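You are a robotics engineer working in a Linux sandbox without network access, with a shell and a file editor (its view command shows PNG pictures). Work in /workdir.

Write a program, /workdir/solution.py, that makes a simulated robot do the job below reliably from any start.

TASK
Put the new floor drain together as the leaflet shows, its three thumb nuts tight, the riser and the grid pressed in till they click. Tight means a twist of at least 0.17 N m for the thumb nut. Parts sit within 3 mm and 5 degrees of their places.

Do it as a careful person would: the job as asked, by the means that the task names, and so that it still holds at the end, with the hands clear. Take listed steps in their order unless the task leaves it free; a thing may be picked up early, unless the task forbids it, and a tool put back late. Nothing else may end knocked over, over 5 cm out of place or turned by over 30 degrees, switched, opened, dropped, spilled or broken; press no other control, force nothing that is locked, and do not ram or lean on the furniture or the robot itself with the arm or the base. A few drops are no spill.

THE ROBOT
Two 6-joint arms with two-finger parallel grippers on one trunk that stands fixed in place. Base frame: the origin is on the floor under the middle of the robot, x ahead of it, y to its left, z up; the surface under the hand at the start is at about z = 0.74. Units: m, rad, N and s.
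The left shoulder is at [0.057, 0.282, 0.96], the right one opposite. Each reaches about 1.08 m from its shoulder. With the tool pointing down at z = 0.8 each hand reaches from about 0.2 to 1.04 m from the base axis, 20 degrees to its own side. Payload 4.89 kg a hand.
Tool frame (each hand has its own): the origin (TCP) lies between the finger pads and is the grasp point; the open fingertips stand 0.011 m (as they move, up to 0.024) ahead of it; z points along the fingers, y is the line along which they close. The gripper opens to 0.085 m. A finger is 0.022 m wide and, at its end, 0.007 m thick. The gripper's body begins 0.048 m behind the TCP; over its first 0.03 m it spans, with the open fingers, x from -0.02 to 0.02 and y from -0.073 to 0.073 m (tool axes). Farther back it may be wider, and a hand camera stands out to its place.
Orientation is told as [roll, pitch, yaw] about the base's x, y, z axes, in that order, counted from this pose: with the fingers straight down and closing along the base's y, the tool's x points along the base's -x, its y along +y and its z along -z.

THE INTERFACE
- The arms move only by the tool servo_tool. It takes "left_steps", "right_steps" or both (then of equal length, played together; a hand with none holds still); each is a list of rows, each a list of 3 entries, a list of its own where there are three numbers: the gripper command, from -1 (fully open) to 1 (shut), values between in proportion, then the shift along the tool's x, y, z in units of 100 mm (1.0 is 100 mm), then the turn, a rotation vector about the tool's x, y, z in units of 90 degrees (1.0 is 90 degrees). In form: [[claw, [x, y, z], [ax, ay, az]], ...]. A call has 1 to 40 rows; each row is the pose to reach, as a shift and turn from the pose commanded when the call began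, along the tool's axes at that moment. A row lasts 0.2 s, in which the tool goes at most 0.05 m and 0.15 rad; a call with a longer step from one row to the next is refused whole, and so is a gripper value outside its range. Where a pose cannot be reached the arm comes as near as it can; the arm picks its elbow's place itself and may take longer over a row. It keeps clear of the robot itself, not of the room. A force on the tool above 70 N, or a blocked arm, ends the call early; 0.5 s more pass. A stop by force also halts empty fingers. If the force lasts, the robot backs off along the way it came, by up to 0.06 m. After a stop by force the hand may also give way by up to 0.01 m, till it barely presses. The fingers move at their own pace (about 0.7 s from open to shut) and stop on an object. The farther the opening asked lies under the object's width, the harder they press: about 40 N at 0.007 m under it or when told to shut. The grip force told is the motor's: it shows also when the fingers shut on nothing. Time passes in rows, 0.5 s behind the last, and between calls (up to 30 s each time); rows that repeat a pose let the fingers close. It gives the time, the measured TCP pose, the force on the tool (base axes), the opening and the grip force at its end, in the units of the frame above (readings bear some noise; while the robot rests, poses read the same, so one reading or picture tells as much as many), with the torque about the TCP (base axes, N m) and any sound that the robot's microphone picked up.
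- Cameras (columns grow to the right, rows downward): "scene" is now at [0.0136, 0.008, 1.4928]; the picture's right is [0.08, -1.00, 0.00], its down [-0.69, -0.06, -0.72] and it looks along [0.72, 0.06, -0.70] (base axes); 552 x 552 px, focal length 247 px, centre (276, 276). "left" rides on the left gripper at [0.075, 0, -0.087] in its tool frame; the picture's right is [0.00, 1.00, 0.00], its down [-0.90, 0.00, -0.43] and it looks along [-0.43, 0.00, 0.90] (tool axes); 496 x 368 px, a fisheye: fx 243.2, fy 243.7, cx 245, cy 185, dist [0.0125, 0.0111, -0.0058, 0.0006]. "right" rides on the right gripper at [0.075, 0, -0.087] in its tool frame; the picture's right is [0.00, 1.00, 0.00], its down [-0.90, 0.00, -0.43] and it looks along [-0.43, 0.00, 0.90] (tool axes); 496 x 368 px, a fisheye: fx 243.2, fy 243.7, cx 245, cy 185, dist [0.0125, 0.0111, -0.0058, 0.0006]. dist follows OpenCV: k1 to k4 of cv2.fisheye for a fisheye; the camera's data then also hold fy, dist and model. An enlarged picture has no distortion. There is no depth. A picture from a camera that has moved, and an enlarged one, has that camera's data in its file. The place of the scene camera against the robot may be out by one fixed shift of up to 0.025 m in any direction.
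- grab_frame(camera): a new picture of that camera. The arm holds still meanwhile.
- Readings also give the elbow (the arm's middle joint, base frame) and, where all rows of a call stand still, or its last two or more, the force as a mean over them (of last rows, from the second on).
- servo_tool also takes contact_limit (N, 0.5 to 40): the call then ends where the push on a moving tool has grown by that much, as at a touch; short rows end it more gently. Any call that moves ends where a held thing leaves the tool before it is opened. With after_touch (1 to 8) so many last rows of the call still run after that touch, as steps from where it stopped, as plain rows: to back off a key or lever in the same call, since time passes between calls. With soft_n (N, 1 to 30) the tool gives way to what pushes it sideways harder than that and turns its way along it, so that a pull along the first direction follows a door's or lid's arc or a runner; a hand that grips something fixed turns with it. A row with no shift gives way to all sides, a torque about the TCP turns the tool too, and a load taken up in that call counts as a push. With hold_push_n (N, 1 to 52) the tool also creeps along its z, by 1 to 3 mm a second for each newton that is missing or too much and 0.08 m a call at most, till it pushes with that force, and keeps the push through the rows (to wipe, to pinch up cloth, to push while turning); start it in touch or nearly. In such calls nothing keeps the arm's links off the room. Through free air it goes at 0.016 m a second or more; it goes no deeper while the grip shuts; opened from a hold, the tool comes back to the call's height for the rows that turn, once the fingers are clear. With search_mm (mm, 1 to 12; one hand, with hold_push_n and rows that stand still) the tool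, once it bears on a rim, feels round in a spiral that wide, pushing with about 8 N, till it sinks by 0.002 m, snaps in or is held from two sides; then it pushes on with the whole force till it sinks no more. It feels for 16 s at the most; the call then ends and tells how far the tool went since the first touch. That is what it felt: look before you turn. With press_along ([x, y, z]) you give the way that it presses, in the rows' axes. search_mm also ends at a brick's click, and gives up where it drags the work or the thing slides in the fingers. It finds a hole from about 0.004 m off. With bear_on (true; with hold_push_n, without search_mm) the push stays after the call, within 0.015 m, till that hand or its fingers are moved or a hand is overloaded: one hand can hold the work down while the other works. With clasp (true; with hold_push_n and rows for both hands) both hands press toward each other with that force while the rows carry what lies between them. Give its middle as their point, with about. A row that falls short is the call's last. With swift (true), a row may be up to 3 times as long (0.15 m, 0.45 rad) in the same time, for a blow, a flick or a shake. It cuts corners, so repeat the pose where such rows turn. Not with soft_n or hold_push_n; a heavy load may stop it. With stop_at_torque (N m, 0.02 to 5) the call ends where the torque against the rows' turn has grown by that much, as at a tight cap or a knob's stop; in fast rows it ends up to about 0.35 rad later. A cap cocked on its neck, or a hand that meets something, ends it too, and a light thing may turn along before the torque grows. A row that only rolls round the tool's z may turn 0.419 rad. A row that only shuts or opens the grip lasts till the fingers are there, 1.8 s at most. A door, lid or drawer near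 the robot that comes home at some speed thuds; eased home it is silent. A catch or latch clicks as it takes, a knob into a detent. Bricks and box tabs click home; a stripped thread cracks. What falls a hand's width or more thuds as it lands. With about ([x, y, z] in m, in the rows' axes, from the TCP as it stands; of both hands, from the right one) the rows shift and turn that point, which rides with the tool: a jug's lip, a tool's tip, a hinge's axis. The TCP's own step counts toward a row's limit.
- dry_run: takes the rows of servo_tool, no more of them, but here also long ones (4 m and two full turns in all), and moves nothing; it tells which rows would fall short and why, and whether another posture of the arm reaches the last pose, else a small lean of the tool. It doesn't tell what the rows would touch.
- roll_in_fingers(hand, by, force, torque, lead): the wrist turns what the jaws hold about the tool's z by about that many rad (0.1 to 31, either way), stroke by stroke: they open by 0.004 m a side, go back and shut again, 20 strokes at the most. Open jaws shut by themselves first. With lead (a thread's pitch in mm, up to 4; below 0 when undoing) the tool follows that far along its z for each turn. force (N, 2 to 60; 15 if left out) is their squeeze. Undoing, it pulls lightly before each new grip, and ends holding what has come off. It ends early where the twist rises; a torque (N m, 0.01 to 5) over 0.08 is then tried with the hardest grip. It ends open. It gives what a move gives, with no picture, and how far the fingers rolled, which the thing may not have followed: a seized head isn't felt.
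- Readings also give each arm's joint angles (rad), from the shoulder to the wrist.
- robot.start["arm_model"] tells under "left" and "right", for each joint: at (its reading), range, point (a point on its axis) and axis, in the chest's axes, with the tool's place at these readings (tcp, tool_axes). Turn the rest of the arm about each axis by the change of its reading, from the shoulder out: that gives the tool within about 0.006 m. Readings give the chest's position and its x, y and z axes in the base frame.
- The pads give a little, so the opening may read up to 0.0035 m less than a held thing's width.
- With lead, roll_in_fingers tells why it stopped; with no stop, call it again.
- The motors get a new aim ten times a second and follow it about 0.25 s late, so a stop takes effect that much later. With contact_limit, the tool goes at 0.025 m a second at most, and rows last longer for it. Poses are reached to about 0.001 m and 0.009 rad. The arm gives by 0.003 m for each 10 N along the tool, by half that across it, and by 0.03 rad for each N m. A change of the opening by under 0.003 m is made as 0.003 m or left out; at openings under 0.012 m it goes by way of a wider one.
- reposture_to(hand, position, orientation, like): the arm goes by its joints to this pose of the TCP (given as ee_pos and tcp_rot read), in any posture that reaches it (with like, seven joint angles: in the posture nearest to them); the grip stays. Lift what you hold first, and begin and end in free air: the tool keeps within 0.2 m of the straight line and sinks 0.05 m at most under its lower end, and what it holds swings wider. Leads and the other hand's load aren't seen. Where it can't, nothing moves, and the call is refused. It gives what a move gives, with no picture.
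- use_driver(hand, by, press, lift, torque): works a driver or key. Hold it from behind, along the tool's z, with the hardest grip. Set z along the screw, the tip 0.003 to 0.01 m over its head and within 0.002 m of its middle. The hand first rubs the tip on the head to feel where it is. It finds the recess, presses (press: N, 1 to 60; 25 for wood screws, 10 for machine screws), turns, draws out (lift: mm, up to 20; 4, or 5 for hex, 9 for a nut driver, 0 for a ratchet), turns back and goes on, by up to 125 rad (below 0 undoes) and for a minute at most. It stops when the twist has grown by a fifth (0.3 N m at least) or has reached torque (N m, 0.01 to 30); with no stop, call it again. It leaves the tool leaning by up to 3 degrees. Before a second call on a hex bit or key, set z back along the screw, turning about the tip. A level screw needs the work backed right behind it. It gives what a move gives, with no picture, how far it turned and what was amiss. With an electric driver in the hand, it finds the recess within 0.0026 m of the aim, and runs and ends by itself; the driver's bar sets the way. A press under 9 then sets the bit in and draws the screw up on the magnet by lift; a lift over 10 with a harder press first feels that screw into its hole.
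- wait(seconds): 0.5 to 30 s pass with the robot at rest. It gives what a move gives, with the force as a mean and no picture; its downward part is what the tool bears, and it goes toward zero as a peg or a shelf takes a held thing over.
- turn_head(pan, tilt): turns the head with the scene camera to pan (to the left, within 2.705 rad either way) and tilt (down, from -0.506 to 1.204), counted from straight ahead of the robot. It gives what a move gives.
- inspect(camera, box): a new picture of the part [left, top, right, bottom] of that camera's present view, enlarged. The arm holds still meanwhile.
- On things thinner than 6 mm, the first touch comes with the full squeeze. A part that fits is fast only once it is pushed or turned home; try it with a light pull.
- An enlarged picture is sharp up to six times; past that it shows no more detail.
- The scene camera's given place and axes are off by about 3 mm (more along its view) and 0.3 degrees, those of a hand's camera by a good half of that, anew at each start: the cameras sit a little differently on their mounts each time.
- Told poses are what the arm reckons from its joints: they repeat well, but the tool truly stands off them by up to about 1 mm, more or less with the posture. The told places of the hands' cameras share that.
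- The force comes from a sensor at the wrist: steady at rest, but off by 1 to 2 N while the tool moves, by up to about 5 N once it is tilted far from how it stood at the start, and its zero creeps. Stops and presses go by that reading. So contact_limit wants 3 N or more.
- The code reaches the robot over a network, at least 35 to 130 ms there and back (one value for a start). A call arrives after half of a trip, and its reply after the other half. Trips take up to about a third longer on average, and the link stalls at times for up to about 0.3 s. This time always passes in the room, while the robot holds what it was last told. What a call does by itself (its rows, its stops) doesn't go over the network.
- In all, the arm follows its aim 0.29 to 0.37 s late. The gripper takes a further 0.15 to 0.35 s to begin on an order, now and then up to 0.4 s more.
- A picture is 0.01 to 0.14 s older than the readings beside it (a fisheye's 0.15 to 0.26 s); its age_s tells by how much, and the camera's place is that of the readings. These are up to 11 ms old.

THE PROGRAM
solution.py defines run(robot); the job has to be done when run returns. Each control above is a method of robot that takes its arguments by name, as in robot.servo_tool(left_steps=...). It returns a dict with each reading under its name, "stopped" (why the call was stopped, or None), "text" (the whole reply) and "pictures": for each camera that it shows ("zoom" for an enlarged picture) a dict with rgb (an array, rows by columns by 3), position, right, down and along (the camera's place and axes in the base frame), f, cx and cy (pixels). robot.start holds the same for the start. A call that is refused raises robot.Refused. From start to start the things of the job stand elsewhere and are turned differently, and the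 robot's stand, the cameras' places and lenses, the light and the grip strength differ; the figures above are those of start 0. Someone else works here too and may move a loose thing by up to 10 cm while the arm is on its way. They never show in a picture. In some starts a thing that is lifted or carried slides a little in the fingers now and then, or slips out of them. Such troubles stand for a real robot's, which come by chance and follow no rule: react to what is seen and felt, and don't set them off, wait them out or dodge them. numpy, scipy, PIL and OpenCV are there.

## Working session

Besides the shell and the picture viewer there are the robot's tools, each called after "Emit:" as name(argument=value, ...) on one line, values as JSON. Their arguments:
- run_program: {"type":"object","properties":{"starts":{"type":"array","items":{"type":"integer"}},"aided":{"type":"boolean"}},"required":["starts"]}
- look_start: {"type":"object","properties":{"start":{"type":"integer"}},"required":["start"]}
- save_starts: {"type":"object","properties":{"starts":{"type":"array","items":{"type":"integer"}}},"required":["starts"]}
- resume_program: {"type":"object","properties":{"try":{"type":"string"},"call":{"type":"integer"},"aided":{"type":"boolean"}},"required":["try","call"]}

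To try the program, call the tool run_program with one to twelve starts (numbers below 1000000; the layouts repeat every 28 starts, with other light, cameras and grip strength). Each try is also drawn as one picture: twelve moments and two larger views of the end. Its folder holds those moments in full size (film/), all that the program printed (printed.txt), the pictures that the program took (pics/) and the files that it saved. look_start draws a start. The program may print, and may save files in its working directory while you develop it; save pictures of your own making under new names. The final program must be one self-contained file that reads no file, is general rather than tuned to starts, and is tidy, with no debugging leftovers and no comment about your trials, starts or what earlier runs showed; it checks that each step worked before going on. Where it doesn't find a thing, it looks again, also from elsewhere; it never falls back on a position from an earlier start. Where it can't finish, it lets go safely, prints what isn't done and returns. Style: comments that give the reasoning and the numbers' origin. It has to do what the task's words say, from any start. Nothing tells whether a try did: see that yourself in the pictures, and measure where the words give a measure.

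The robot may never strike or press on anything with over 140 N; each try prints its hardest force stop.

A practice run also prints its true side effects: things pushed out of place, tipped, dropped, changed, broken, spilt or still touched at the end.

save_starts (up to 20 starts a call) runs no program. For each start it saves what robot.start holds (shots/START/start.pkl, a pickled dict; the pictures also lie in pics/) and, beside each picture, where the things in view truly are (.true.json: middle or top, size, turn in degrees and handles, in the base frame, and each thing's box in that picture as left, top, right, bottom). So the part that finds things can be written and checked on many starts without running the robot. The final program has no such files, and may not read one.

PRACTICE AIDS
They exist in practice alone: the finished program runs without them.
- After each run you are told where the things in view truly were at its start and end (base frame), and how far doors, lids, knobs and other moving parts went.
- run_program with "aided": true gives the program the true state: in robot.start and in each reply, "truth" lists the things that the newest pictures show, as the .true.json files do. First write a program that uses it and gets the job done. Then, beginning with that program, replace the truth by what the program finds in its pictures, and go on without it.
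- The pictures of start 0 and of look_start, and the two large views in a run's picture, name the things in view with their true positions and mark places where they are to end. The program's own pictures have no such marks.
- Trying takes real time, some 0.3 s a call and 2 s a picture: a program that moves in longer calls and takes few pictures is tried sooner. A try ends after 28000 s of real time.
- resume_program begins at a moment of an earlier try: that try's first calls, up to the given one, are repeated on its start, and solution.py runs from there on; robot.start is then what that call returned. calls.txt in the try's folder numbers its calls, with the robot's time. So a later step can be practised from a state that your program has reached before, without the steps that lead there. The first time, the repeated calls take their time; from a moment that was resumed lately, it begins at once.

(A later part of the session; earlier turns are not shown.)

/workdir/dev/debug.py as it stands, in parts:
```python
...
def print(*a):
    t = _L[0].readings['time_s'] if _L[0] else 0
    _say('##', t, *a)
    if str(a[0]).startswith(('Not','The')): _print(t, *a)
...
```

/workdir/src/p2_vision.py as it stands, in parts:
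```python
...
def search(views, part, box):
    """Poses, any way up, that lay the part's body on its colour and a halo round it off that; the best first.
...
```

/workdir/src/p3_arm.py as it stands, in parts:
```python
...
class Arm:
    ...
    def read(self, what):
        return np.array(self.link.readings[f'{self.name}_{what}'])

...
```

Emit:
run_program(starts=[152,153,154,155,156,157,158,159,168,169,170,171], aided=true)

```text
start 152: the program ran to its end; ended at 857 s after 429 calls; force stops 0; side effects: none; picture: runs/042_start152/film.png
truly, at the start (base frame, m): drain pot middle [0.737, 0.104, 0.777], turned -94.0 degrees; trap cup middle [0.94, 0.089, 0.762], turned -35.0 degrees; flange seal middle [0.875, -0.225, 0.754], turned -117.0 degrees; clamp ring middle [0.741, 0.309, 0.756], turned -91.0 degrees; hair sieve middle [0.952, -0.087, 0.754], turned -179.0 degrees; thumb nut middle [0.608, 0.168, 0.748], turned -15.0 degrees; thumb nut middle [0.869, 0.331, 0.748], turned 77.0 degrees; thumb nut middle [0.664, -0.082, 0.748], turned 72.0 degrees; drain riser middle [0.674, -0.242, 0.782], turned 176.0 degrees; drain grid middle [0.79, -0.39, 0.748], turned 114.0 degrees; ring rest middle [0.741, 0.309, 0.746], turned -91.0 degrees
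truly, at the end (base frame, m): drain pot middle [0.738, 0.105, 0.777], turned -99.0 degrees; trap cup middle [0.726, 0.107, 0.766], turned -24.0 degrees; clamp ring middle [0.726, 0.107, 0.805], turned -99.0 degrees; hair sieve middle [0.727, 0.107, 0.82], turned -169.0 degrees; thumb nut middle [0.663, 0.117, 0.817], turned 130.0 degrees; thumb nut middle [0.767, 0.156, 0.817], turned 158.0 degrees; thumb nut middle [0.749, 0.047, 0.817], turned -159.0 degrees; drain riser middle [0.726, 0.107, 0.8], turned -112.0 degrees; drain grid middle [0.726, 0.107, 0.846], turned 169.0 degrees; ring rest middle [0.741, 0.309, 0.746], turned -91.0 degrees
754.3 The riser has clicked in.
849.2 The grid has clicked in.
856.6 The drain is put together.

start 153: the program ran to its end; ended at 737 s after 364 calls; force stops 0; side effects: none; picture: runs/042_start153/film.png
truly, at the start (base frame, m): drain pot middle [0.751, 0.034, 0.777], turned -95.0 degrees; trap cup middle [0.895, 0.012, 0.762], turned 104.0 degrees; flange seal middle [0.869, -0.207, 0.754], turned -71.0 degrees; clamp ring middle [0.769, 0.267, 0.756], turned -98.0 degrees; hair sieve middle [0.972, 0.223, 0.754], turned -16.0 degrees; thumb nut middle [0.626, 0.193, 0.748], turned -72.0 degrees; thumb nut middle [0.611, -0.045, 0.748], turned 0.0 degrees; thumb nut middle [0.693, -0.162, 0.748], turned 49.0 degrees; drain riser middle [0.709, -0.282, 0.782], turned 178.0 degrees; drain grid middle [0.761, -0.484, 0.748], turned 103.0 degrees; ring rest middle [0.769, 0.267, 0.746], turned -98.0 degrees; seal rest middle [0.869, -0.207, 0.746], turned -71.0 degrees
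truly, at the end (base frame, m): drain pot middle [0.757, 0.029, 0.777], turned -102.0 degrees; trap cup middle [0.747, 0.031, 0.766], turned 42.0 degrees; flange seal middle [0.747, 0.032, 0.798], turned -95.0 degrees; clamp ring middle [0.746, 0.031, 0.805], turned -102.0 degrees; hair sieve middle [0.747, 0.031, 0.82], turned -37.0 degrees; thumb nut middle [0.789, 0.079, 0.817], turned 27.0 degrees; thumb nut middle [0.684, 0.045, 0.817], turned 153.0 degrees; thumb nut middle [0.766, -0.03, 0.817], turned -166.0 degrees; drain riser middle [0.746, 0.031, 0.8], turned -115.0 degrees; drain grid middle [0.746, 0.031, 0.846], turned 167.0 degrees; ring rest middle [0.769, 0.267, 0.746], turned -97.0 degrees
651.6 The riser has clicked in.
730.2 The grid has clicked in.
737.0 The drain is put together.

start 154: the program ran to its end; ended at 803 s after 401 calls; force stops 0; side effects: none; picture: runs/042_start154/film.png
truly, at the start (base frame, m): drain pot middle [0.818, -0.11, 0.777], turned 10.0 degrees; trap cup middle [0.967, -0.136, 0.762], turned -12.0 degrees; flange seal middle [0.91, -0.298, 0.754], turned -92.0 degrees; clamp ring middle [0.843, 0.224, 0.756], turned -109.0 degrees; hair sieve middle [0.974, 0.013, 0.754], turned -4.0 degrees; thumb nut middle [0.675, 0.057, 0.748], turned -53.0 degrees; thumb nut middle [0.66, -0.182, 0.748], turned 134.0 degrees; thumb nut middle [0.687, 0.154, 0.748], turned -145.0 degrees; drain riser middle [0.67, -0.365, 0.782], turned -15.0 degrees; drain grid middle [0.961, -0.495, 0.748], turned 69.0 degrees; ring rest middle [0.843, 0.224, 0.746], turned -109.0 degrees
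truly, at the end (base frame, m): drain pot middle [0.789, -0.087, 0.777], turned 3.0 degrees; trap cup middle [0.79, -0.098, 0.766], turned -53.0 degrees; flange seal middle [0.789, -0.098, 0.798], turned -108.0 degrees; clamp ring middle [0.789, -0.098, 0.805], turned -116.0 degrees; hair sieve middle [0.79, -0.098, 0.82], turned -10.0 degrees; thumb nut middle [0.843, -0.063, 0.817], turned 69.0 degrees; thumb nut middle [0.732, -0.07, 0.817], turned -124.0 degrees; thumb nut middle [0.793, -0.162, 0.817], turned -28.0 degrees; drain riser middle [0.789, -0.098, 0.8], turned 58.0 degrees; drain grid middle [0.789, -0.098, 0.846], turned 94.0 degrees; ring rest middle [0.844, 0.226, 0.746], turned -108.0 degrees
683.1 The riser has clicked in.
796.0 The grid has clicked in.
803.1 The drain is put together.

start 155: the program ran to its end; ended at 688 s after 358 calls; force stops 0; side effects: none; picture: runs/042_start155/film.png
truly, at the start (base frame, m): drain pot middle [0.675, -0.074, 0.777], turned -1.0 degrees; trap cup middle [0.627, 0.34, 0.762], turned -82.0 degrees; flange seal middle [0.755, -0.246, 0.754], turned -87.0 degrees; clamp ring middle [0.751, 0.291, 0.756], turned -88.0 degrees; hair sieve middle [0.961, 0.189, 0.754], turned 177.0 degrees; thumb nut middle [0.89, 0.089, 0.748], turned 124.0 degrees; thumb nut middle [0.705, 0.135, 0.748], turned 146.0 degrees; thumb nut middle [0.769, 0.146, 0.748], turned 121.0 degrees; drain riser middle [0.844, -0.03, 0.782], turned -148.0 degrees; drain grid middle [0.718, -0.48, 0.748], turned 52.0 degrees; seal rest middle [0.755, -0.246, 0.746], turned -87.0 degrees; ring rest middle [0.751, 0.291, 0.746], turned -88.0 degrees
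truly, at the end (base frame, m): drain pot middle [0.675, -0.074, 0.777], turned -10.0 degrees; trap cup middle [0.673, -0.085, 0.766], turned -121.0 degrees; flange seal middle [0.672, -0.085, 0.798], turned -57.0 degrees; clamp ring middle [0.673, -0.085, 0.805], turned -130.0 degrees; hair sieve middle [0.673, -0.085, 0.82], turned 158.0 degrees; thumb nut middle [0.662, -0.148, 0.817], turned -11.0 degrees; thumb nut middle [0.733, -0.063, 0.817], turned -100.0 degrees; thumb nut middle [0.624, -0.044, 0.817], turned -156.0 degrees; drain riser middle [0.673, -0.085, 0.8], turned -127.0 degrees; drain grid middle [0.673, -0.085, 0.846], turned 80.0 degrees; ring rest middle [0.751, 0.291, 0.746], turned -88.0 degrees; seal rest middle [0.755, -0.245, 0.746], turned -87.0 degrees
607.1 The riser has clicked in.
682.5 The grid has clicked in.
688.4 The drain is put together.

start 156: the program ran to its end; ended at 458 s after 194 calls; force stops 0; side effects: drain cup on the floor; picture: runs/042_start156/film.png
truly, at the start (base frame, m): drain pot middle [0.769, 0.04, 0.777], turned -90.0 degrees; trap cup middle [0.64, 0.198, 0.762], turned 123.0 degrees; flange seal middle [0.901, -0.191, 0.754], turned -80.0 degrees; clamp ring middle [0.727, 0.344, 0.756], turned -83.0 degrees; hair sieve middle [0.946, 0.014, 0.754], turned 89.0 degrees; thumb nut middle [0.634, 0.087, 0.748], turned 167.0 degrees; thumb nut middle [0.8, 0.172, 0.748], turned -35.0 degrees; thumb nut middle [0.919, -0.082, 0.748], turned 55.0 degrees; drain riser middle [0.712, -0.266, 0.782], turned -4.0 degrees; drain grid middle [0.852, -0.384, 0.748], turned 156.0 degrees; ring rest middle [0.727, 0.344, 0.746], turned -83.0 degrees
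truly, at the end (base frame, m): drain pot middle [0.769, 0.039, 0.777], turned -89.0 degrees; trap cup middle [0.053, 0.913, 0.028], turned -93.0 degrees; flange seal middle [0.901, -0.191, 0.754], turned -80.0 degrees; clamp ring middle [0.727, 0.344, 0.756], turned -83.0 degrees; hair sieve middle [0.946, 0.014, 0.754], turned 89.0 degrees; thumb nut middle [0.634, 0.087, 0.748], turned 167.0 degrees; thumb nut middle [0.8, 0.172, 0.748], turned -35.0 degrees; thumb nut middle [0.919, -0.082, 0.748], turned 55.0 degrees; drain riser middle [0.712, -0.266, 0.782], turned -4.0 degrees; drain grid middle [0.852, -0.384, 0.748], turned 156.0 degrees; ring rest middle [0.727, 0.344, 0.746], turned -83.0 degrees
457.9 Not done: fit the trap cup, fit the seal, fit the clamp ring, start a thumb nut, start a thumb nut, start a thumb nut, tighten a thumb nut, tighten a thumb nut, tighten a thumb nut, fit the riser, press the riser in, fit the sieve, press the grid in.

start 157: the program ran to its end; ended at 809 s after 401 calls; force stops 0; side effects: none; picture: runs/042_start157/film.png
truly, at the start (base frame, m): drain pot middle [0.796, 0.082, 0.777], turned -90.0 degrees; trap cup middle [0.741, 0.236, 0.762], turned -98.0 degrees; flange seal middle [0.931, -0.126, 0.754], turned -116.0 degrees; clamp ring middle [0.781, 0.407, 0.756], turned -57.0 degrees; hair sieve middle [1.028, 0.273, 0.754], turned -155.0 degrees; thumb nut middle [0.879, 0.199, 0.748], turned -170.0 degrees; thumb nut middle [0.813, -0.043, 0.748], turned 89.0 degrees; thumb nut middle [0.722, -0.057, 0.748], turned -114.0 degrees; drain riser middle [0.732, -0.407, 0.782], turned -51.0 degrees; drain grid middle [0.952, -0.315, 0.748], turned -42.0 degrees; ring rest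 middle [0.781, 0.407, 0.746], turned -57.0 degrees
truly, at the end (base frame, m): drain pot middle [0.801, 0.082, 0.777], turned -97.0 degrees; trap cup middle [0.79, 0.083, 0.766], turned -103.0 degrees; clamp ring middle [0.79, 0.084, 0.805], turned -96.0 degrees; hair sieve middle [0.791, 0.083, 0.82], turned -171.0 degrees; thumb nut middle [0.828, 0.135, 0.817], turned -22.0 degrees; thumb nut middle [0.815, 0.025, 0.817], turned 38.0 degrees; thumb nut middle [0.726, 0.091, 0.817], turned 33.0 degrees; drain riser middle [0.79, 0.084, 0.8], turned -67.0 degrees; drain grid middle [0.79, 0.084, 0.846], turned -8.0 degrees; ring rest middle [0.781, 0.407, 0.746], turned -57.0 degrees
724.5 The riser has clicked in.
801.7 The grid has clicked in.
808.7 The drain is put together.

start 158: the program ran to its end; ended at 725 s after 351 calls; force stops 0; side effects: none; picture: runs/042_start158/film.png
truly, at the start (base frame, m): drain pot middle [0.819, 0.063, 0.777], turned -86.0 degrees; trap cup middle [0.632, 0.267, 0.762], turned 82.0 degrees; flange seal middle [0.827, -0.117, 0.754], turned -90.0 degrees; clamp ring middle [0.74, 0.423, 0.756], turned -72.0 degrees; hair sieve middle [0.839, 0.253, 0.754], turned -153.0 degrees; thumb nut middle [0.666, -0.076, 0.748], turned -34.0 degrees; thumb nut middle [0.736, 0.292, 0.748], turned 137.0 degrees; thumb nut middle [0.682, 0.014, 0.748], turned -165.0 degrees; drain riser middle [0.665, -0.165, 0.782], turned -90.0 degrees; drain grid middle [0.795, -0.266, 0.748], turned -160.0 degrees; ring rest middle [0.74, 0.423, 0.746], turned -72.0 degrees
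truly, at the end (base frame, m): drain pot middle [0.826, 0.057, 0.777], turned -97.0 degrees; trap cup middle [0.815, 0.058, 0.766], turned 75.0 degrees; flange seal middle [0.814, 0.059, 0.798], turned -106.0 degrees; clamp ring middle [0.815, 0.059, 0.805], turned -96.0 degrees; hair sieve middle [0.815, 0.059, 0.82], turned -170.0 degrees; thumb nut middle [0.84, 0.0, 0.817], turned 124.0 degrees; thumb nut middle [0.853, 0.11, 0.817], turned -129.0 degrees; thumb nut middle [0.751, 0.067, 0.817], turned -33.0 degrees; drain riser middle [0.815, 0.059, 0.8], turned -118.0 degrees; drain grid middle [0.815, 0.059, 0.846], turned -99.0 degrees; ring rest middle [0.741, 0.423, 0.746], turned -72.0 degrees
632.6 The riser has clicked in.
717.0 The grid has clicked in.
724.5 The drain is put together.

start 159: the program ran to its end; ended at 745 s after 360 calls; force stops 0; side effects: none; picture: runs/042_start159/film.png
truly, at the start (base frame, m): drain pot middle [0.775, -0.015, 0.777], turned -87.0 degrees; trap cup middle [0.696, 0.142, 0.762], turned 133.0 degrees; flange seal middle [0.819, -0.192, 0.754], turned -89.0 degrees; clamp ring middle [0.79, 0.313, 0.756], turned -56.0 degrees; hair sieve middle [0.823, 0.138, 0.754], turned 175.0 degrees; thumb nut middle [0.971, 0.055, 0.748], turned 75.0 degrees; thumb nut middle [0.641, 0.02, 0.748], turned 105.0 degrees; thumb nut middle [0.613, 0.095, 0.748], turned 92.0 degrees; drain riser middle [0.668, -0.229, 0.782], turned -55.0 degrees; drain grid middle [0.802, -0.414, 0.748], turned 78.0 degrees; ring rest middle [0.79, 0.313, 0.746], turned -56.0 degrees; seal rest middle [0.819, -0.192, 0.746], turned -89.0 degrees
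truly, at the end (base frame, m): drain pot middle [0.779, -0.016, 0.777], turned -90.0 degrees; trap cup middle [0.768, -0.016, 0.766], turned 94.0 degrees; flange seal middle [0.768, -0.017, 0.798], turned -107.0 degrees; clamp ring middle [0.768, -0.016, 0.805], turned -89.0 degrees; hair sieve middle [0.769, -0.017, 0.82], turned 166.0 degrees; thumb nut middle [0.8, -0.071, 0.817], turned 112.0 degrees; thumb nut middle [0.704, -0.016, 0.817], turned -128.0 degrees; thumb nut middle [0.8, 0.04, 0.817], turned -177.0 degrees; drain riser middle [0.768, -0.016, 0.8], turned -75.0 degrees; drain grid middle [0.768, -0.016, 0.846], turned 91.0 degrees; ring rest middle [0.789, 0.313, 0.746], turned -56.0 degrees; seal rest middle [0.819, -0.192, 0.746], turned -89.0 degrees
652.2 The riser has clicked in.
738.1 The grid has clicked in.
745.4 The drain is put together.

start 168: the program ran to its end; ended at 790 s after 377 calls; force stops 0; side effects: none; picture: runs/042_start168/film.png
truly, at the start (base frame, m): drain pot middle [0.772, 0.075, 0.777], turned -168.0 degrees; trap cup middle [0.828, 0.248, 0.762], turned 159.0 degrees; flange seal middle [0.84, -0.139, 0.754], turned -82.0 degrees; clamp ring middle [0.698, 0.415, 0.756], turned -105.0 degrees; hair sieve middle [0.935, 0.151, 0.754], turned 8.0 degrees; thumb nut middle [0.957, 0.347, 0.748], turned 156.0 degrees; thumb nut middle [0.742, 0.253, 0.748], turned 103.0 degrees; thumb nut middle [0.603, 0.079, 0.748], turned 147.0 degrees; drain riser middle [0.684, -0.116, 0.782], turned 87.0 degrees; drain grid middle [0.696, -0.251, 0.748], turned 94.0 degrees; ring rest middle [0.698, 0.415, 0.746], turned -105.0 degrees; seal rest middle [0.84, -0.139, 0.746], turned -82.0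 degrees
truly, at the end (base frame, m): drain pot middle [0.781, 0.067, 0.777], turned -178.0 degrees; trap cup middle [0.78, 0.078, 0.766], turned 131.0 degrees; clamp ring middle [0.78, 0.078, 0.805], turned -177.0 degrees; hair sieve middle [0.78, 0.078, 0.82], turned 10.0 degrees; thumb nut middle [0.837, 0.048, 0.817], turned -72.0 degrees; thumb nut middle [0.778, 0.142, 0.817], turned -140.0 degrees; thumb nut middle [0.726, 0.044, 0.817], turned -113.0 degrees; drain riser middle [0.78, 0.078, 0.8], turned 101.0 degrees; drain grid middle [0.78, 0.078, 0.846], turned 92.0 degrees; ring rest middle [0.698, 0.415, 0.746], turned -105.0 degrees
638.6 The riser has clicked in.
782.9 The grid has clicked in.
790.3 The drain is put together.

start 169: the program ran to its end; ended at 851 s after 427 calls; force stops 0; side effects: none; picture: runs/042_start169/film.png
truly, at the start (base frame, m): drain pot middle [0.863, 0.062, 0.777], turned -90.0 degrees; trap cup middle [1.04, 0.004, 0.762], turned -44.0 degrees; flange seal middle [0.928, -0.163, 0.754], turned -97.0 degrees; clamp ring middle [0.902, 0.372, 0.756], turned -64.0 degrees; hair sieve middle [1.078, 0.265, 0.754], turned -14.0 degrees; thumb nut middle [0.942, 0.175, 0.748], turned -96.0 degrees; thumb nut middle [0.808, 0.199, 0.748], turned 2.0 degrees; thumb nut middle [0.722, 0.132, 0.748], turned -173.0 degrees; drain riser middle [0.759, -0.166, 0.782], turned 114.0 degrees; drain grid middle [0.86, -0.368, 0.748], turned 120.0 degrees; ring rest middle [0.902, 0.372, 0.746], turned -64.0 degrees
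truly, at the end (base frame, m): drain pot middle [0.836, 0.04, 0.777], turned -98.0 degrees; trap cup middle [0.825, 0.041, 0.766], turned -97.0 degrees; flange seal middle [0.825, 0.04, 0.798], turned -95.0 degrees; clamp ring middle [0.825, 0.042, 0.805], turned -97.0 degrees; hair sieve middle [0.824, 0.042, 0.82], turned -33.0 degrees; thumb nut middle [0.848, -0.018, 0.817], turned -117.0 degrees; thumb nut middle [0.864, 0.092, 0.817], turned 97.0 degrees; thumb nut middle [0.761, 0.051, 0.817], turned -52.0 degrees; drain riser middle [0.825, 0.042, 0.8], turned 85.0 degrees; drain grid middle [0.825, 0.042, 0.846], turned 171.0 degrees; ring rest middle [0.902, 0.372, 0.746], turned -64.0 degrees
732.6 The riser has clicked in.
843.1 The grid has clicked in.
850.9 The drain is put together.

start 170: the program ran to its end; ended at 780 s after 386 calls; force stops 0; side effects: none; picture: runs/042_start170/film.png
truly, at the start (base frame, m): drain pot middle [0.74, -0.019, 0.777], turned -102.0 degrees; trap cup middle [0.917, -0.099, 0.762], turned -80.0 degrees; flange seal middle [0.871, -0.232, 0.754], turned -77.0 degrees; clamp ring middle [0.71, 0.256, 0.756], turned -95.0 degrees; hair sieve middle [1.018, 0.203, 0.754], turned 79.0 degrees; thumb nut middle [0.629, 0.113, 0.748], turned 129.0 degrees; thumb nut middle [0.665, -0.169, 0.748], turned 80.0 degrees; thumb nut middle [0.835, 0.144, 0.748], turned -4.0 degrees; drain riser middle [0.677, -0.27, 0.782], turned -157.0 degrees; drain grid middle [0.68, -0.467, 0.748], turned -91.0 degrees; seal rest middle [0.871, -0.232, 0.746], turned -77.0 degrees; ring rest middle [0.71, 0.256, 0.746], turned -95.0 degrees
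truly, at the end (base frame, m): drain pot middle [0.745, -0.019, 0.777], turned -107.0 degrees; trap cup middle [0.734, -0.016, 0.766], turned 55.0 degrees; flange seal middle [0.733, -0.015, 0.798], turned -104.0 degrees; clamp ring middle [0.734, -0.016, 0.805], turned -106.0 degrees; hair sieve middle [0.734, -0.016, 0.82], turned 68.0 degrees; thumb nut middle [0.673, 0.003, 0.817], turned -74.0 degrees; thumb nut middle [0.749, -0.078, 0.817], turned -87.0 degrees; thumb nut middle [0.78, 0.028, 0.817], turned 88.0 degrees; drain riser middle [0.734, -0.016, 0.8], turned -95.0 degrees; drain grid middle [0.734, -0.016, 0.846], turned -16.0 degrees; ring rest middle [0.711, 0.256, 0.746], turned -95.0 degrees
656.1 The riser has clicked in.
772.8 The grid has clicked in.
779.8 The drain is put together.

start 171: the program ran to its end; ended at 793 s after 395 calls; force stops 0; side effects: none; picture: runs/042_start171/film.png
truly, at the start (base frame, m): drain pot middle [0.817, -0.049, 0.777], turned -84.0 degrees; trap cup middle [0.665, -0.041, 0.762], turned -137.0 degrees; flange seal middle [0.848, -0.21, 0.754], turned -90.0 degrees; clamp ring middle [0.736, 0.313, 0.756], turned -73.0 degrees; hair sieve middle [0.863, 0.103, 0.754], turned -1.0 degrees; thumb nut middle [0.638, 0.092, 0.748], turned 70.0 degrees; thumb nut middle [0.875, 0.222, 0.748], turned -177.0 degrees; thumb nut middle [0.689, -0.158, 0.748], turned 54.0 degrees; drain riser middle [0.692, -0.262, 0.782], turned -30.0 degrees; drain grid middle [0.857, -0.46, 0.748], turned 173.0 degrees; ring rest middle [0.736, 0.313, 0.746], turned -73.0 degrees
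truly, at the end (base frame, m): drain pot middle [0.817, -0.048, 0.777], turned -85.0 degrees; trap cup middle [0.805, -0.048, 0.766], turned -151.0 degrees; clamp ring middle [0.805, -0.049, 0.805], turned -84.0 degrees; hair sieve middle [0.806, -0.048, 0.82], turned -6.0 degrees; thumb nut middle [0.832, 0.009, 0.817], turned 172.0 degrees; thumb nut middle [0.842, -0.101, 0.817], turned 25.0 degrees; thumb nut middle [0.742, -0.054, 0.817], turned 83.0 degrees; drain riser middle [0.805, -0.049, 0.8], turned -44.0 degrees; drain grid middle [0.805, -0.049, 0.846], turned -175.0 degrees; ring rest middle [0.736, 0.313, 0.746], turned -73.0 degrees; seal rest middle [0.848, -0.21, 0.746], turned -90.0 degrees
706.4 The riser has clicked in.
786.3 The grid has clicked in.
792.6 The drain is put together.
```

```bash
cd /workdir; for s in 152 153 154 155 157 158 159 168 169 170 171; do echo "== $s"; grep -h "Looking afresh" runs/042_start$s/log.txt | grep "^##" | cut -c1-100; done; echo; sed -n '/fit_part trap cup/,$p' runs/042_start156/log.txt | grep -v "inspect\|grab_fr" | sed -e 's/stopped in row \([0-9]*\) ([a-z ]*): //; s/the force on the tool changed[^H]*/touch /; s/  */ /g' | cut -c1-230 | head -40
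```

```text
== 152
## 362.8 Looking afresh: the fingers missed the thumb nut.
== 153
== 154
== 155
== 157
## 296.4 Looking afresh: the thumb nut slipped out of the fingers.
== 158
== 159
== 168
## 703.2 Looking afresh: the fingers missed the grid.
== 169
## 86.8 Looking afresh: there is no way to take hold of the trap cup.
== 170
== 171
## 323.6 Looking afresh: the thumb nut slipped out of the fingers.

## 67.5 >> 29 fit_part trap cup
## 67.5 >> 29 pick trap cup
 plan left 0 slant 0.00 lean 0.00 twist -0.12
30 t=73.7 l travel<pick<bring p=[0.6375, 0.1996, 0.8675] r=[-0.01, -0.0, -0.27] F=[0.5, 0.1, -0.5] Mz=-0.01 w=0.0851 g=0.0 
 fit trap cup q=0.91 p=[0.64, 0.1986, 0.7409] moved(tool)=[-2.8 -0.2 -0.9] tilt=0.0 err [-0. 0.6 0.9] tilt 0 yaw 123.0
32 t=75.0 l grasp<pick<bring p=[0.6398, 0.1987, 0.8236] r=[0.0, 0.0, -0.26] F=[0.2, 0.3, 0.4] Mz=-0.02 w=0.0723 g=0.0 
33 t=77.0 l grasp<pick<bring p=[0.6401, 0.1988, 0.7949] r=[0.0, 0.0, -0.26] F=[0.4, 0.4, 0.2] Mz=0.0 w=0.0723 g=0.0 {'contact_limit': 5} 
34 t=79.2 l set_fingers<grasp<pick p=[0.6401, 0.1988, 0.7951] r=[0.0, 0.0, -0.26] F=[-0.1, 0.1, -0.1] Mz=0.0 w=0.0547 g=38.5 
35 t=80.6 l carry<_dropcarry<line_up p=[0.6399, 0.1987, 0.8145] r=[0.0, 0.0, -0.26] F=[0.4, 0.2, -0.3] Mz=-0.01 w=0.0547 g=39.3 
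36 t=81.9 l carry<_dropcarry<line_up p=[0.7333, 0.1631, 0.8148] r=[-0.0, 0.0, -0.18] F=[-0.4, 0.4, -0.2] Mz=-0.02 w=0.0541 g=0.1 
37 t=82.9 l carry<_dropcarry<line_up p=[0.7333, 0.1635, 0.8317] r=[0.0, 0.0, -0.18] F=[0.0, 0.1, -0.1] Mz=-0.02 w=0.0541 g=37.3 
38 t=83.8 l carry<_dropcarry<line_up p=[0.746, 0.1592, 0.831] r=[0.0, 0.0, -0.16] F=[0.1, 0.0, -0.1] Mz=-0.02 w=0.0541 g=37.4 
39 t=85.2 l carry<_dropcarry<line_up p=[0.7469, 0.1585, 0.9495] r=[0.01, 0.0, -0.17] F=[0.4, -0.2, -0.6] Mz=-0.03 w=0.0408 g=1.7 STOP the held thing left the tool; the commanded pose is now the measured one HEARD thud
## 85.2 Looking afresh: the trap cup slipped out of the fingers.
## 85.2 >> 39 free_hands
40 t=86.2 l travel<park<free_hands p=[0.747, 0.1584, 0.9727] r=[0.01, -0.0, -0.17] F=[0.3, 0.5, 0.1] Mz=-0.02 w=0.0 g=31.0 HEARD thud
41 t=88.5 l travel<park<free_hands p=[0.5498, 0.4201, 1.0006] r=[-0.0, 0.0, 0.0] F=[0.3, 0.3, 0.3] Mz=0.0 w=0.0851 g=0.1 HEARD thud
## 88.5 >> 41 survey
42 t=91.4 l travel<survey<work p=[0.7605, 0.1391, 1.179] r=[0.0, 0.0, 0.0] F=[-0.3, 0.7, 0.2] Mz=-0.01 w=0.0851 g=0.1 
43 t=94.2 r travel<survey<work p=[0.7598, -0.1398, 1.18] r=[0.0, 0.0, -0.0] F=[-0.1, 0.2, 0.1] Mz=-0.01 w=0.0851 g=0.0 
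45 t=95.6 l survey<work<_run_code p=[0.7792, 0.1399, 1.1796] r=[0.0, -0.22, 0.0] F=[-0.7, 0.3, -0.6] Mz=0.01 w=0.0851 g=0.0 
48 t=97.1 r survey<work<_run_code p=[0.7798, -0.1399, 1.1802] r=[0.0, -0.22, -0.0] F=[-0.1, 0.8, 0.3] Mz=-0.04 w=0.0851 g=0.0 
pot [0.758, 0.04, 0.74] [('trap cup', [0.747, 0.159, 0.895]), ('seal', [0.902, -0.189, 0.752]), ('clamp ring', [0.724, 0.344, 0.752]), ('thumb nut', [0.632, 0.09, 0.74]), ('thumb nut', [0.914, -0.077, 0.74]), ('thumb nut', [0.799,
50 t=101.9 r travel<park<engage p=[0.5513, -0.4218, 1.0002] r=[0.0, -0.0, 0.0] F=[0.3, 0.6, 0.4] Mz=-0.02 w=0.0851 g=0.1 
51 t=105.5 l travel<hover<locate p=[0.7454, 0.1382, 1.0131] r=[0.0, 0.0, 1.52] F=[0.0, 0.5, 0.2] Mz=-0.01 w=0.0851 g=0.0 
53 t=110.7 l travel<hover<locate p=[0.7524, 0.1717, 1.0128] r=[-0.0, 0.0, -1.34] F=[-0.4, 0.6, -0.1] Mz=-0.01 w=0.0851 g=0.0 
54 t=112.5 l travel<hover<locate p=[0.7529, 0.1775, 1.0122] r=[0.0, 0.0, -1.88] F=[-0.2, 0.3, -0.1] Mz=-0.03 w=0.0851 g=0.2 
56 t=116.1 l travel<hover<locate p=[0.7273, 0.1621, 1.0126] r=[0.0, 0.0, -0.18] F=[0.5, 0.5, -0.4] Mz=-0.02 w=0.0851 g=0.2 
## 116.1 discern 57 trap cup q=0.01 mid=[0.7525, 0.156, 0.8535] tilt=180.0 cpu=10.2
## 116.1 Looking afresh: the trap cup is not where it was last seen.
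## 116.1 >> 57 free_hands
58 t=128.5 l travel<park<free_hands p=[0.5497, 0.4204, 0.9994] r=[-0.0, -0.0, -0.0] F=[0.5, 0.3, -0.3] Mz=-0.01 w=0.0851 g=0.1 
## 128.5 >> 58 survey
59 t=131.1 l travel<survey<work p=[0.7607, 0.3008, 1.1793] r=[0.0, 0.0, 0.0] F=[0.2, 0.5, -0.3] Mz=-0.02 w=0.0851 g=0.1 
60 t=133.6 r travel<survey<work p=[0.7595, -0.2991, 1.1796] r=[-0.0, -0.0, 0.0] F=[-1.0, 0.7, 0.4] Mz=0.0 w=0.0851 g=0.0 
62 t=135.0 l survey<work<_run_code p=[0.7804, 0.2997, 1.1803] r=[0.0, -0.22, -0.0] F=[-0.7, 0.2, -0.8] Mz=0.0 w=0.0851 g=0.1 
65 t=136.5 r survey<work<_run_code p=[0.7804, -0.3005, 1.1806] r=[0.0, -0.21, 0.0] F=[-0.4, 1.0, 0.3] Mz=-0.05 w=0.0851 g=0.0 
## 136.5 search 66 trap cup []
pot [0.758, 0.04, 0.74] [('seal', [0.902, -0.189, 0.752]), ('clamp ring', [0.724, 0.344, 0.752]), ('thumb nut', [0.632, 0.09, 0.74]), ('thumb nut', [0.914, -0.077, 0.74]), ('thumb nut', [0.799, 0.165, 0.74]), ('riser', [0.715, -0.
67 t=141.6 r travel<park<engage p=[0.5504, -0.4189, 0.9991] r=[0.0, -0.0, 0.0] F=[-0.3, 0.5, 0.6] Mz=0.0 w=0.0851 g=0.0 
```

```bash
cd /workdir; cat > dev/slips.py <<'EOF'
import glob,re,numpy as np,sys,collections
n=collections.Counter()
for f in sorted(glob.glob('/workdir/runs/*/log.txt')):
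    run=f.split('/')[3]
    if run[:3]<sys.argv[1]: continue
    txt=open(f).read()
    if 'REHEARSED' in txt: continue
    L=txt.split('\n'); held=None; seq=None
    def flush(end):
        if not seq: return
        n[held]+=1
        w=np.array([s[4] for s in seq]); g=np.array([s[5] for s in seq])
        odd=(np.abs(w-w[0])>0.00035).any() or (g<0.6*g[0]).any()
        if odd or end=='DROP':
            print(run[:3],run[9:],held,end,' | '.join(f"{s[0][:5]} {s[1]-seq[0][1]:.1f}s z{(s[2][2]-seq[0][2][2])*1e3:.0f} d{np.linalg.norm(s[2][:2]-seq[0][2][:2])*1e3:.0f} w{s[4]*1e3:.1f} g{s[5]:.0f}" for s in seq[:9]))
    for i,l in enumerate(L):
        m=re.search(r'>> \d+ pick (.*)',l)
        if m: held=m[1].split()[-1]
        m=re.match(r'\d+ t=(\S+) . (\S+) p=(\[.*?\]).* F=(\[.*?\]).* w=(\S+) g=(\S+)',l)
        if m:
            s=(m[2],float(m[1]),np.array(eval(m[3])),eval(m[4]),float(m[5]),float(m[6]))
            if m[2].startswith('set_fingers<grasp<pick'): seq=[s] if s[4]>0.001 else None
            elif seq is not None:
                if m[2].startswith(('carry','travel<lower','travel<line')): seq.append(s)
                else: flush('ok'); seq=None
        if 'slipped out' in l and seq: flush('DROP'); seq=None
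print(n)
EOF
python dev/slips.py 026
```

```text
026 30 ring ok set_f 0.0s z0 d0 w31.3 g32 | carry 1.2s z12 d1 w31.3 g32 | carry 3.3s z12 d79 w30.9 g32 | carry 5.4s z93 d79 w30.9 g32 | carry 7.2s z93 d231 w30.9 g32 | trave 8.9s z93 d274 w30.9 g32
026 32 riser ok set_f 0.0s z0 d0 w8.4 g28 | carry 1.3s z25 d0 w8.4 g28 | carry 3.3s z25 d217 w8.0 g27 | carry 4.7s z155 d217 w8.0 g28 | carry 6.4s z155 d263 w8.0 g28 | trave 8.3s z105 d223 w8.0 g28
026 34 cup ok set_f 0.0s z0 d0 w54.4 g42 | carry 1.3s z22 d0 w54.4 g42 | carry 2.6s z22 d97 w54.0 g42 | carry 3.5s z38 d96 w54.0 g42 | carry 4.4s z38 d111 w54.0 g42 | carry 5.7s z155 d110 w54.0 g42 | carry 7.2s z154 d213 w54.0 g42 | trave 8.7s z106 d195 w54.0 g42
026 34 sieve ok set_f 0.0s z0 d0 w14.1 g42 | carry 1.2s z19 d0 w14.1 g13 | carry 2.5s z18 d102 w14.1 g43 | carry 4.0s z159 d102 w14.1 g43 | carry 5.3s z161 d131 w14.1 g42 | trave 6.9s z111 d228 w14.1 g43
026 36 ring ok set_f 0.0s z0 d0 w30.4 g38 | carry 1.2s z11 d0 w30.4 g38 | carry 2.4s z12 d68 w30.4 g38 | carry 3.7s z143 d68 w30.4 g38 | carry 6.6s z142 d310 w30.4 g38 | trave 8.0s z92 d368 w29.9 g38
026 36 nut ok set_f 0.0s z0 d0 w24.1 g38 | carry 1.8s z156 d0 w24.1 g38 | carry 3.1s z155 d83 w23.5 g38 | trave 4.4s z105 d84 w23.5 g38
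026 36 nut DROP set_f 0.0s z0 d0 w23.2 g38 | carry 1.4s z22 d0 w23.2 g38 | carry 2.7s z21 d101 w0.0 g30
026 40 riser ok set_f 0.0s z0 d0 w8.9 g37 | carry 1.4s z20 d1 w8.9 g37 | carry 2.7s z20 d115 w8.9 g37 | carry 4.8s z20 d233 w7.9 g37 | carry 7.0s z155 d236 w7.9 g37 | carry 8.8s z155 d441 w7.9 g37 | trave 12.6s z106 d355 w7.9 g37
033 89 cup ok set_f 0.0s z0 d0 w56.1 g37 | carry 1.3s z20 d0 w56.1 g37 | carry 2.7s z21 d137 w55.7 g36 | carry 3.6s z20 d143 w55.7 g35 | carry 4.9s z156 d141 w55.7 g36 | carry 6.2s z154 d180 w55.7 g35 | trave 7.8s z105 d211 w55.7 g35
033 90 riser ok set_f 0.0s z0 d0 w8.9 g40 | carry 1.7s z24 d0 w8.9 g40 | carry 3.5s z24 d205 w8.9 g40 | carry 4.6s z105 d206 w8.9 g40 | carry 5.8s z105 d211 w8.9 g40 | trave 7.9s z107 d260 w8.1 g39
033 91 seal ok set_f 0.0s z0 d0 w9.4 g40 | carry 1.2s z11 d1 w9.4 g39 | carry 2.3s z12 d56 w9.4 g39 | carry 3.4s z93 d58 w9.4 g40 | carry 4.8s z92 d140 w9.4 g40 | trave 6.3s z94 d206 w8.6 g40
033 91 ring ok set_f 0.0s z0 d0 w31.0 g40 | carry 1.2s z12 d0 w31.0 g39 | carry 2.6s z13 d134 w31.0 g40 | carry 3.7s z93 d134 w29.9 g40 | carry 5.2s z93 d268 w29.9 g40 | trave 6.6s z98 d267 w29.9 g40 | trave 7.7s z95 d356 w29.9 g40
033 94 seal DROP set_f 0.0s z0 d0 w10.0 g27 | carry 1.2s z12 d0 w10.0 g28 | carry 2.5s z12 d95 w5.6 g2 | carry 3.3s z17 d95 w0.0 g22
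033 94 seal ok set_f 0.0s z0 d0 w9.6 g28 | carry 1.9s z155 d1 w9.6 g27 | carry 4.0s z153 d227 w9.2 g28 | trave 5.6s z103 d178 w9.2 g28
033 94 riser ok set_f 0.0s z0 d0 w7.6 g28 | carry 1.4s z24 d0 w10.4 g3 | carry 3.5s z24 d313 w7.6 g28 | carry 4.8s z155 d313 w7.6 g28 | carry 6.3s z156 d400 w7.6 g28 | trave 7.7s z109 d460 w7.6 g28
033 94 grid DROP set_f 0.0s z0 d0 w27.2 g28 | carry 1.6s z20 d1 w27.2 g28 | carry 3.3s z21 d199 w27.2 g28 | carry 4.4s z21 d258 w27.2 g28 | carry 5.7s z114 d258 w27.2 g28 | carry 7.4s z114 d392 w0.0 g23
038 42 seal DROP set_f 0.0s z0 d0 w8.3 g43 | carry 1.5s z12 d0 w8.6 g0 | carry 2.1s z12 d7 w0.0 g32
038 42 ring ok set_f 0.0s z0 d0 w31.3 g43 | carry 1.7s z12 d0 w31.3 g42 | carry 3.2s z13 d149 w31.3 g43 | carry 4.4s z93 d148 w31.3 g43 | carry 5.9s z93 d264 w31.3 g43 | trave 7.4s z94 d325 w30.2 g43
038 43 ring ok set_f 0.0s z0 d0 w30.4 g38 | carry 1.2s z12 d0 w30.4 g39 | carry 2.3s z13 d50 w30.4 g38 | carry 3.4s z62 d49 w30.4 g40 | carry 5.2s z61 d267 w30.4 g39 | carry 6.3s z143 d266 w30.4 g38 | carry 8.4s z142 d531 w30.4 g39 | trave 10.4s z93 d378 w30.8 g38
038 45 nut DROP set_f 0.0s z0 d0 w24.0 g37 | carry 1.6s z20 d0 w24.0 g37 | carry 2.8s z20 d46 w24.0 g37 | carry 4.5s z140 d46 w0.0 g30
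038 45 nut ok set_f 0.0s z0 d0 w23.7 g36 | carry 1.6s z20 d0 w23.7 g37 | carry 3.0s z20 d29 w23.7 g37 | carry 4.1s z105 d30 w23.7 g36 | carry 5.9s z105 d73 w23.2 g37 | carry 7.1s z82 d74 w23.2 g37 | carry 9.4s z81 d54 w23.2 g38 | carry 10.5s z20 d54 w23.2 g36 | carry 14.4s z19 d39 w23.2 g37
038 47 ring ok set_f 0.0s z0 d0 w31.2 g35 | carry 1.4s z12 d0 w31.2 g35 | carry 2.5s z13 d45 w31.2 g34 | carry 3.9s z143 d45 w31.2 g35 | carry 6.4s z144 d361 w30.7 g35 | trave 7.9s z93 d327 w30.7 g35
041 140 ring DROP set_f 0.0s z0 d0 w30.0 g31 | carry 1.4s z12 d0 w30.0 g30 | carry 2.8s z13 d91 w0.0 g23
041 140 riser ok set_f 0.0s z0 d0 w8.8 g31 | carry 1.8s z19 d0 w8.8 g31 | carry 3.4s z21 d168 w8.4 g31 | carry 4.7s z154 d169 w8.4 g30 | carry 6.5s z155 d316 w8.0 g30 | trave 8.5s z106 d220 w8.0 g30
041 140 sieve ok set_f 0.0s z0 d0 w14.0 g31 | carry 1.7s z18 d0 w14.0 g31 | carry 2.8s z19 d49 w14.0 g31 | carry 4.4s z160 d48 w14.0 g30 | carry 5.5s z161 d73 w14.0 g31 | trave 7.2s z112 d178 w13.6 g31
041 141 seal ok set_f 0.0s z0 d0 w9.4 g32 | carry 1.4s z11 d0 w9.4 g32 | carry 3.4s z12 d84 w9.4 g32 | carry 5.6s z142 d87 w8.6 g32 | carry 7.3s z141 d227 w8.6 g32 | trave 8.7s z93 d232 w8.6 g32
041 142 cup ok set_f 0.0s z0 d0 w55.6 g31 | carry 1.7s z155 d0 w55.6 g31 | carry 4.0s z156 d67 w54.9 g28 | trave 5.8s z105 d156 w54.9 g29
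041 142 nut ok set_f 0.0s z0 d0 w23.7 g30 | carry 1.2s z25 d0 w23.7 g30 | carry 5.9s z25 d42 w23.1 g30 | carry 7.1s z155 d41 w23.1 g31 | carry 9.8s z155 d61 w23.1 g31 | trave 11.1s z104 d118 w23.1 g31
041 142 sieve DROP set_f 0.0s z0 d0 w14.0 g31 | carry 1.5s z21 d0 w14.0 g31 | carry 3.3s z21 d171 w0.0 g22
041 143 seal ok set_f 0.0s z0 d0 w10.0 g44 | carry 2.0s z144 d0 w10.0 g44 | carry 3.6s z143 d129 w9.6 g44 | trave 5.2s z94 d164 w9.6 g44
041 143 nut DROP set_f 0.0s z0 d0 w23.2 g43 | carry 1.6s z19 d0 w23.2 g44 | carry 2.8s z20 d48 w23.2 g44 | carry 4.1s z106 d47 w0.0 g33
041 146 ring ok set_f 0.0s z0 d0 w31.3 g39 | carry 1.5s z12 d0 w31.3 g39 | carry 2.7s z12 d75 w31.3 g39 | carry 3.8s z93 d75 w31.3 g39 | carry 6.4s z95 d402 w30.8 g39 | trave 8.0s z94 d364 w30.8 g39
041 148 seal DROP set_f 0.0s z0 d0 w9.6 g36 | carry 1.2s z11 d0 w0.0 g29
041 148 sieve ok set_f 0.0s z0 d0 w13.9 g35 | carry 1.1s z19 d3 w13.9 g12 | carry 3.2s z18 d45 w13.9 g36 | carry 4.3s z47 d44 w13.9 g36 | carry 5.6s z47 d103 w13.9 g36 | carry 6.9s z45 d131 w13.9 g36 | carry 7.8s z19 d131 w13.9 g36 | carry 9.3s z19 d198 w13.9 g36
041 148 grid DROP set_f 0.0s z0 d0 w27.3 g36 | carry 1.6s z24 d0 w27.3 g36 | carry 3.7s z25 d237 w27.3 g36 | carry 4.6s z25 d264 w27.3 g36 | carry 6.1s z162 d265 w26.4 g36 | carry 7.4s z163 d313 w26.4 g36 | trave 9.3s z120 d362 w0.0 g28
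041 149 cup ok set_f 0.0s z0 d0 w55.1 g36 | carry 1.3s z21 d0 w55.1 g37 | carry 2.1s z22 d27 w55.1 g37 | carry 3.4s z154 d27 w55.1 g37 | carry 4.5s z155 d68 w55.1 g37 | trave 6.1s z105 d152 w54.4 g34
041 149 nut ok set_f 0.0s z0 d0 w23.5 g37 | carry 1.4s z22 d0 w23.5 g37 | carry 3.1s z23 d39 w23.5 g37 | carry 4.2s z87 d40 w23.5 g37 | carry 5.6s z88 d193 w23.5 g37 | carry 6.7s z154 d192 w23.5 g37 | carry 7.9s z156 d245 w23.5 g37 | trave 10.4s z105 d181 w23.1 g37
041 150 cup ok set_f 0.0s z0 d0 w55.5 g34 | carry 1.5s z20 d1 w55.5 g35 | carry 2.7s z22 d82 w55.5 g35 | carry 3.9s z105 d82 w54.8 g33 | carry 5.1s z105 d109 w54.8 g33 | trave 7.1s z104 d201 w54.8 g33
041 151 seal ok set_f 0.0s z0 d0 w9.2 g37 | carry 1.3s z12 d0 w9.2 g37 | carry 2.5s z11 d90 w9.2 g37 | carry 3.8s z143 d90 w9.2 g37 | carry 5.5s z142 d261 w9.2 g37 | trave 7.0s z93 d254 w8.7 g37
041 151 sieve DROP set_f 0.0s z0 d0 w13.7 g37 | carry 1.7s z27 d0 w13.7 g37 | carry 3.0s z28 d135 w0.0 g29
042 152 cup ok set_f 0.0s z0 d0 w54.8 g28 | carry 1.3s z19 d0 w54.0 g26 | carry 2.3s z20 d45 w54.0 g26 | carry 3.6s z155 d46 w54.0 g25 | carry 4.9s z154 d133 w54.0 g26 | trave 6.5s z110 d184 w54.0 g26
042 156 cup DROP set_f 0.0s z0 d0 w54.7 g38 | carry 1.4s z19 d0 w54.7 g39 | carry 2.7s z20 d100 w54.1 g0 | carry 3.7s z37 d100 w54.1 g37 | carry 4.6s z36 d113 w54.1 g37 | carry 6.0s z154 d114 w40.8 g2
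042 157 nut ok set_f 0.0s z0 d0 w24.0 g43 | carry 1.6s z20 d0 w24.0 g42 | carry 2.6s z20 d45 w24.0 g43 | carry 4.1s z156 d44 w23.2 g43 | carry 5.7s z156 d133 w23.2 g43 | carry 7.1s z88 d132 w23.2 g43 | carry 11.2s z87 d250 w23.2 g43 | carry 12.2s z44 d250 w23.2 g43 | carry 13.5s z44 d259 w23.2 g43
042 157 nut DROP set_f 0.0s z0 d0 w23.6 g43 | carry 1.5s z19 d0 w23.6 g43 | carry 2.8s z20 d52 w0.0 g34
042 159 seal ok set_f 0.0s z0 d0 w9.2 g33 | carry 1.2s z12 d0 w8.8 g34 | carry 2.2s z13 d33 w8.8 g34 | carry 3.7s z143 d32 w8.8 g34 | carry 5.2s z143 d149 w8.8 g34 | trave 6.9s z92 d188 w8.8 g34
042 171 cup ok set_f 0.0s z0 d0 w56.0 g38 | carry 1.4s z19 d1 w56.0 g1 | carry 2.3s z20 d25 w56.0 g38 | carry 3.6s z155 d25 w56.0 g37 | carry 5.3s z155 d200 w56.0 g38 | trave 6.8s z105 d142 w56.0 g38
042 171 nut DROP set_f 0.0s z0 d0 w24.1 g37 | carry 1.5s z28 d0 w24.1 g38 | carry 3.0s z28 d164 w0.0 g27
Counter({'nut': 208, 'cup': 78, 'sieve': 69, 'ring': 60, 'seal': 59, 'grid': 58, 'riser': 56})
```

```bash
cd /workdir; cat > solution.py <<'EOF'
import numpy as np
def run(robot):
    r = robot.start
    print(r['time_s'], r['left_ee_pos'], r['left_width'], r['left_finger_force'])
    for k in range(22):
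        g = robot.grab_frame(camera='scene')
        t = g.get('truth') or []
        print(g.get('time_s'), [(x['name'][-3:], x['centre'], x.get('tilt')) for x in t if ('cup' in x['name'] and r['time_s'] < 100) or (r['time_s'] > 100 and 'nut' in x['name'] and x['centre'][1] > 0.1)])
        if k > 10: robot.wait(seconds=0.5)
EOF
```

```text
(no output)
```

Emit:
resume_program(try="041_start143", call=136, aided=true)

```text
start 143: the program ran to its end; ended at 268 s after 33 calls; force stops 0; side effects: none; picture: runs/043_start143/film.png
truly, at the start (base frame, m): drain pot middle [0.817, -0.049, 0.777], turned -84.0 degrees; trap cup middle [0.665, -0.041, 0.762], turned -137.0 degrees; flange seal middle [0.848, -0.21, 0.754], turned -90.0 degrees; clamp ring middle [0.736, 0.313, 0.756], turned -73.0 degrees; hair sieve middle [0.863, 0.103, 0.754], turned -1.0 degrees; thumb nut middle [0.638, 0.092, 0.748], turned 70.0 degrees; thumb nut middle [0.875, 0.222, 0.748], turned -177.0 degrees; thumb nut middle [0.689, -0.158, 0.748], turned 54.0 degrees; drain riser middle [0.692, -0.262, 0.782], turned -30.0 degrees; drain grid middle [0.857, -0.46, 0.748], turned 173.0 degrees; seal rest middle [0.848, -0.21, 0.746], turned -90.0 degrees; ring rest middle [0.736, 0.313, 0.746], turned -73.0 degrees
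truly, at the end (base frame, m): drain pot middle [0.817, -0.053, 0.777], turned -87.0 degrees; trap cup middle [0.806, -0.054, 0.766], turned -160.0 degrees; flange seal middle [0.806, -0.054, 0.798], turned -92.0 degrees; clamp ring middle [0.806, -0.054, 0.805], turned -87.0 degrees; hair sieve middle [0.863, 0.103, 0.754], turned -1.0 degrees; thumb nut middle [0.638, 0.092, 0.748], turned 70.0 degrees; thumb nut middle [1.182, 0.36, 0.752], turned 31.0 degrees; thumb nut middle [0.742, -0.057, 0.821], turned 37.0 degrees; drain riser middle [0.692, -0.262, 0.782], turned -30.0 degrees; drain grid middle [0.857, -0.46, 0.748], turned 173.0 degrees; ring rest middle [0.736, 0.313, 0.746], turned -73.0 degrees; drain leaflet middle [1.041, -0.03, 0.873], turned -87.0 degrees; seal rest middle [0.848, -0.209, 0.746], turned -90.0 degrees
252.9 [0.8657, 0.1751, 0.8752] 0.0 32.6
None [('nut', [0.931, 0.21, 0.754], 103)]
None [('nut', [0.95, 0.218, 0.752], 91)]
None [('nut', [0.964, 0.227, 0.752], 90)]
None [('nut', [0.979, 0.236, 0.752], 90)]
None [('nut', [0.993, 0.245, 0.752], 90)]
None [('nut', [1.007, 0.253, 0.752], 90)]
None [('nut', [1.02, 0.261, 0.752], 90)]
None [('nut', [1.032, 0.269, 0.752], 90)]
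None [('nut', [1.044, 0.276, 0.752], 90)]
None [('nut', [1.056, 0.284, 0.752], 90)]
None [('nut', [1.066, 0.29, 0.752], 90)]
None [('nut', [1.077, 0.296, 0.752], 90)]
None [('nut', [1.16, 0.347, 0.752], 90)]
None [('nut', [1.182, 0.36, 0.752], 90)]
None [('nut', [1.182, 0.36, 0.752], 90)]
None [('nut', [1.182, 0.36, 0.752], 90)]
None [('nut', [1.182, 0.36, 0.752], 90)]
None [('nut', [1.182, 0.36, 0.752], 90)]
None [('nut', [1.182, 0.36, 0.752], 90)]
None [('nut', [1.182, 0.36, 0.752], 90)]
None [('nut', [1.182, 0.36, 0.752], 90)]
None [('nut', [1.182, 0.36, 0.752], 90)]
```

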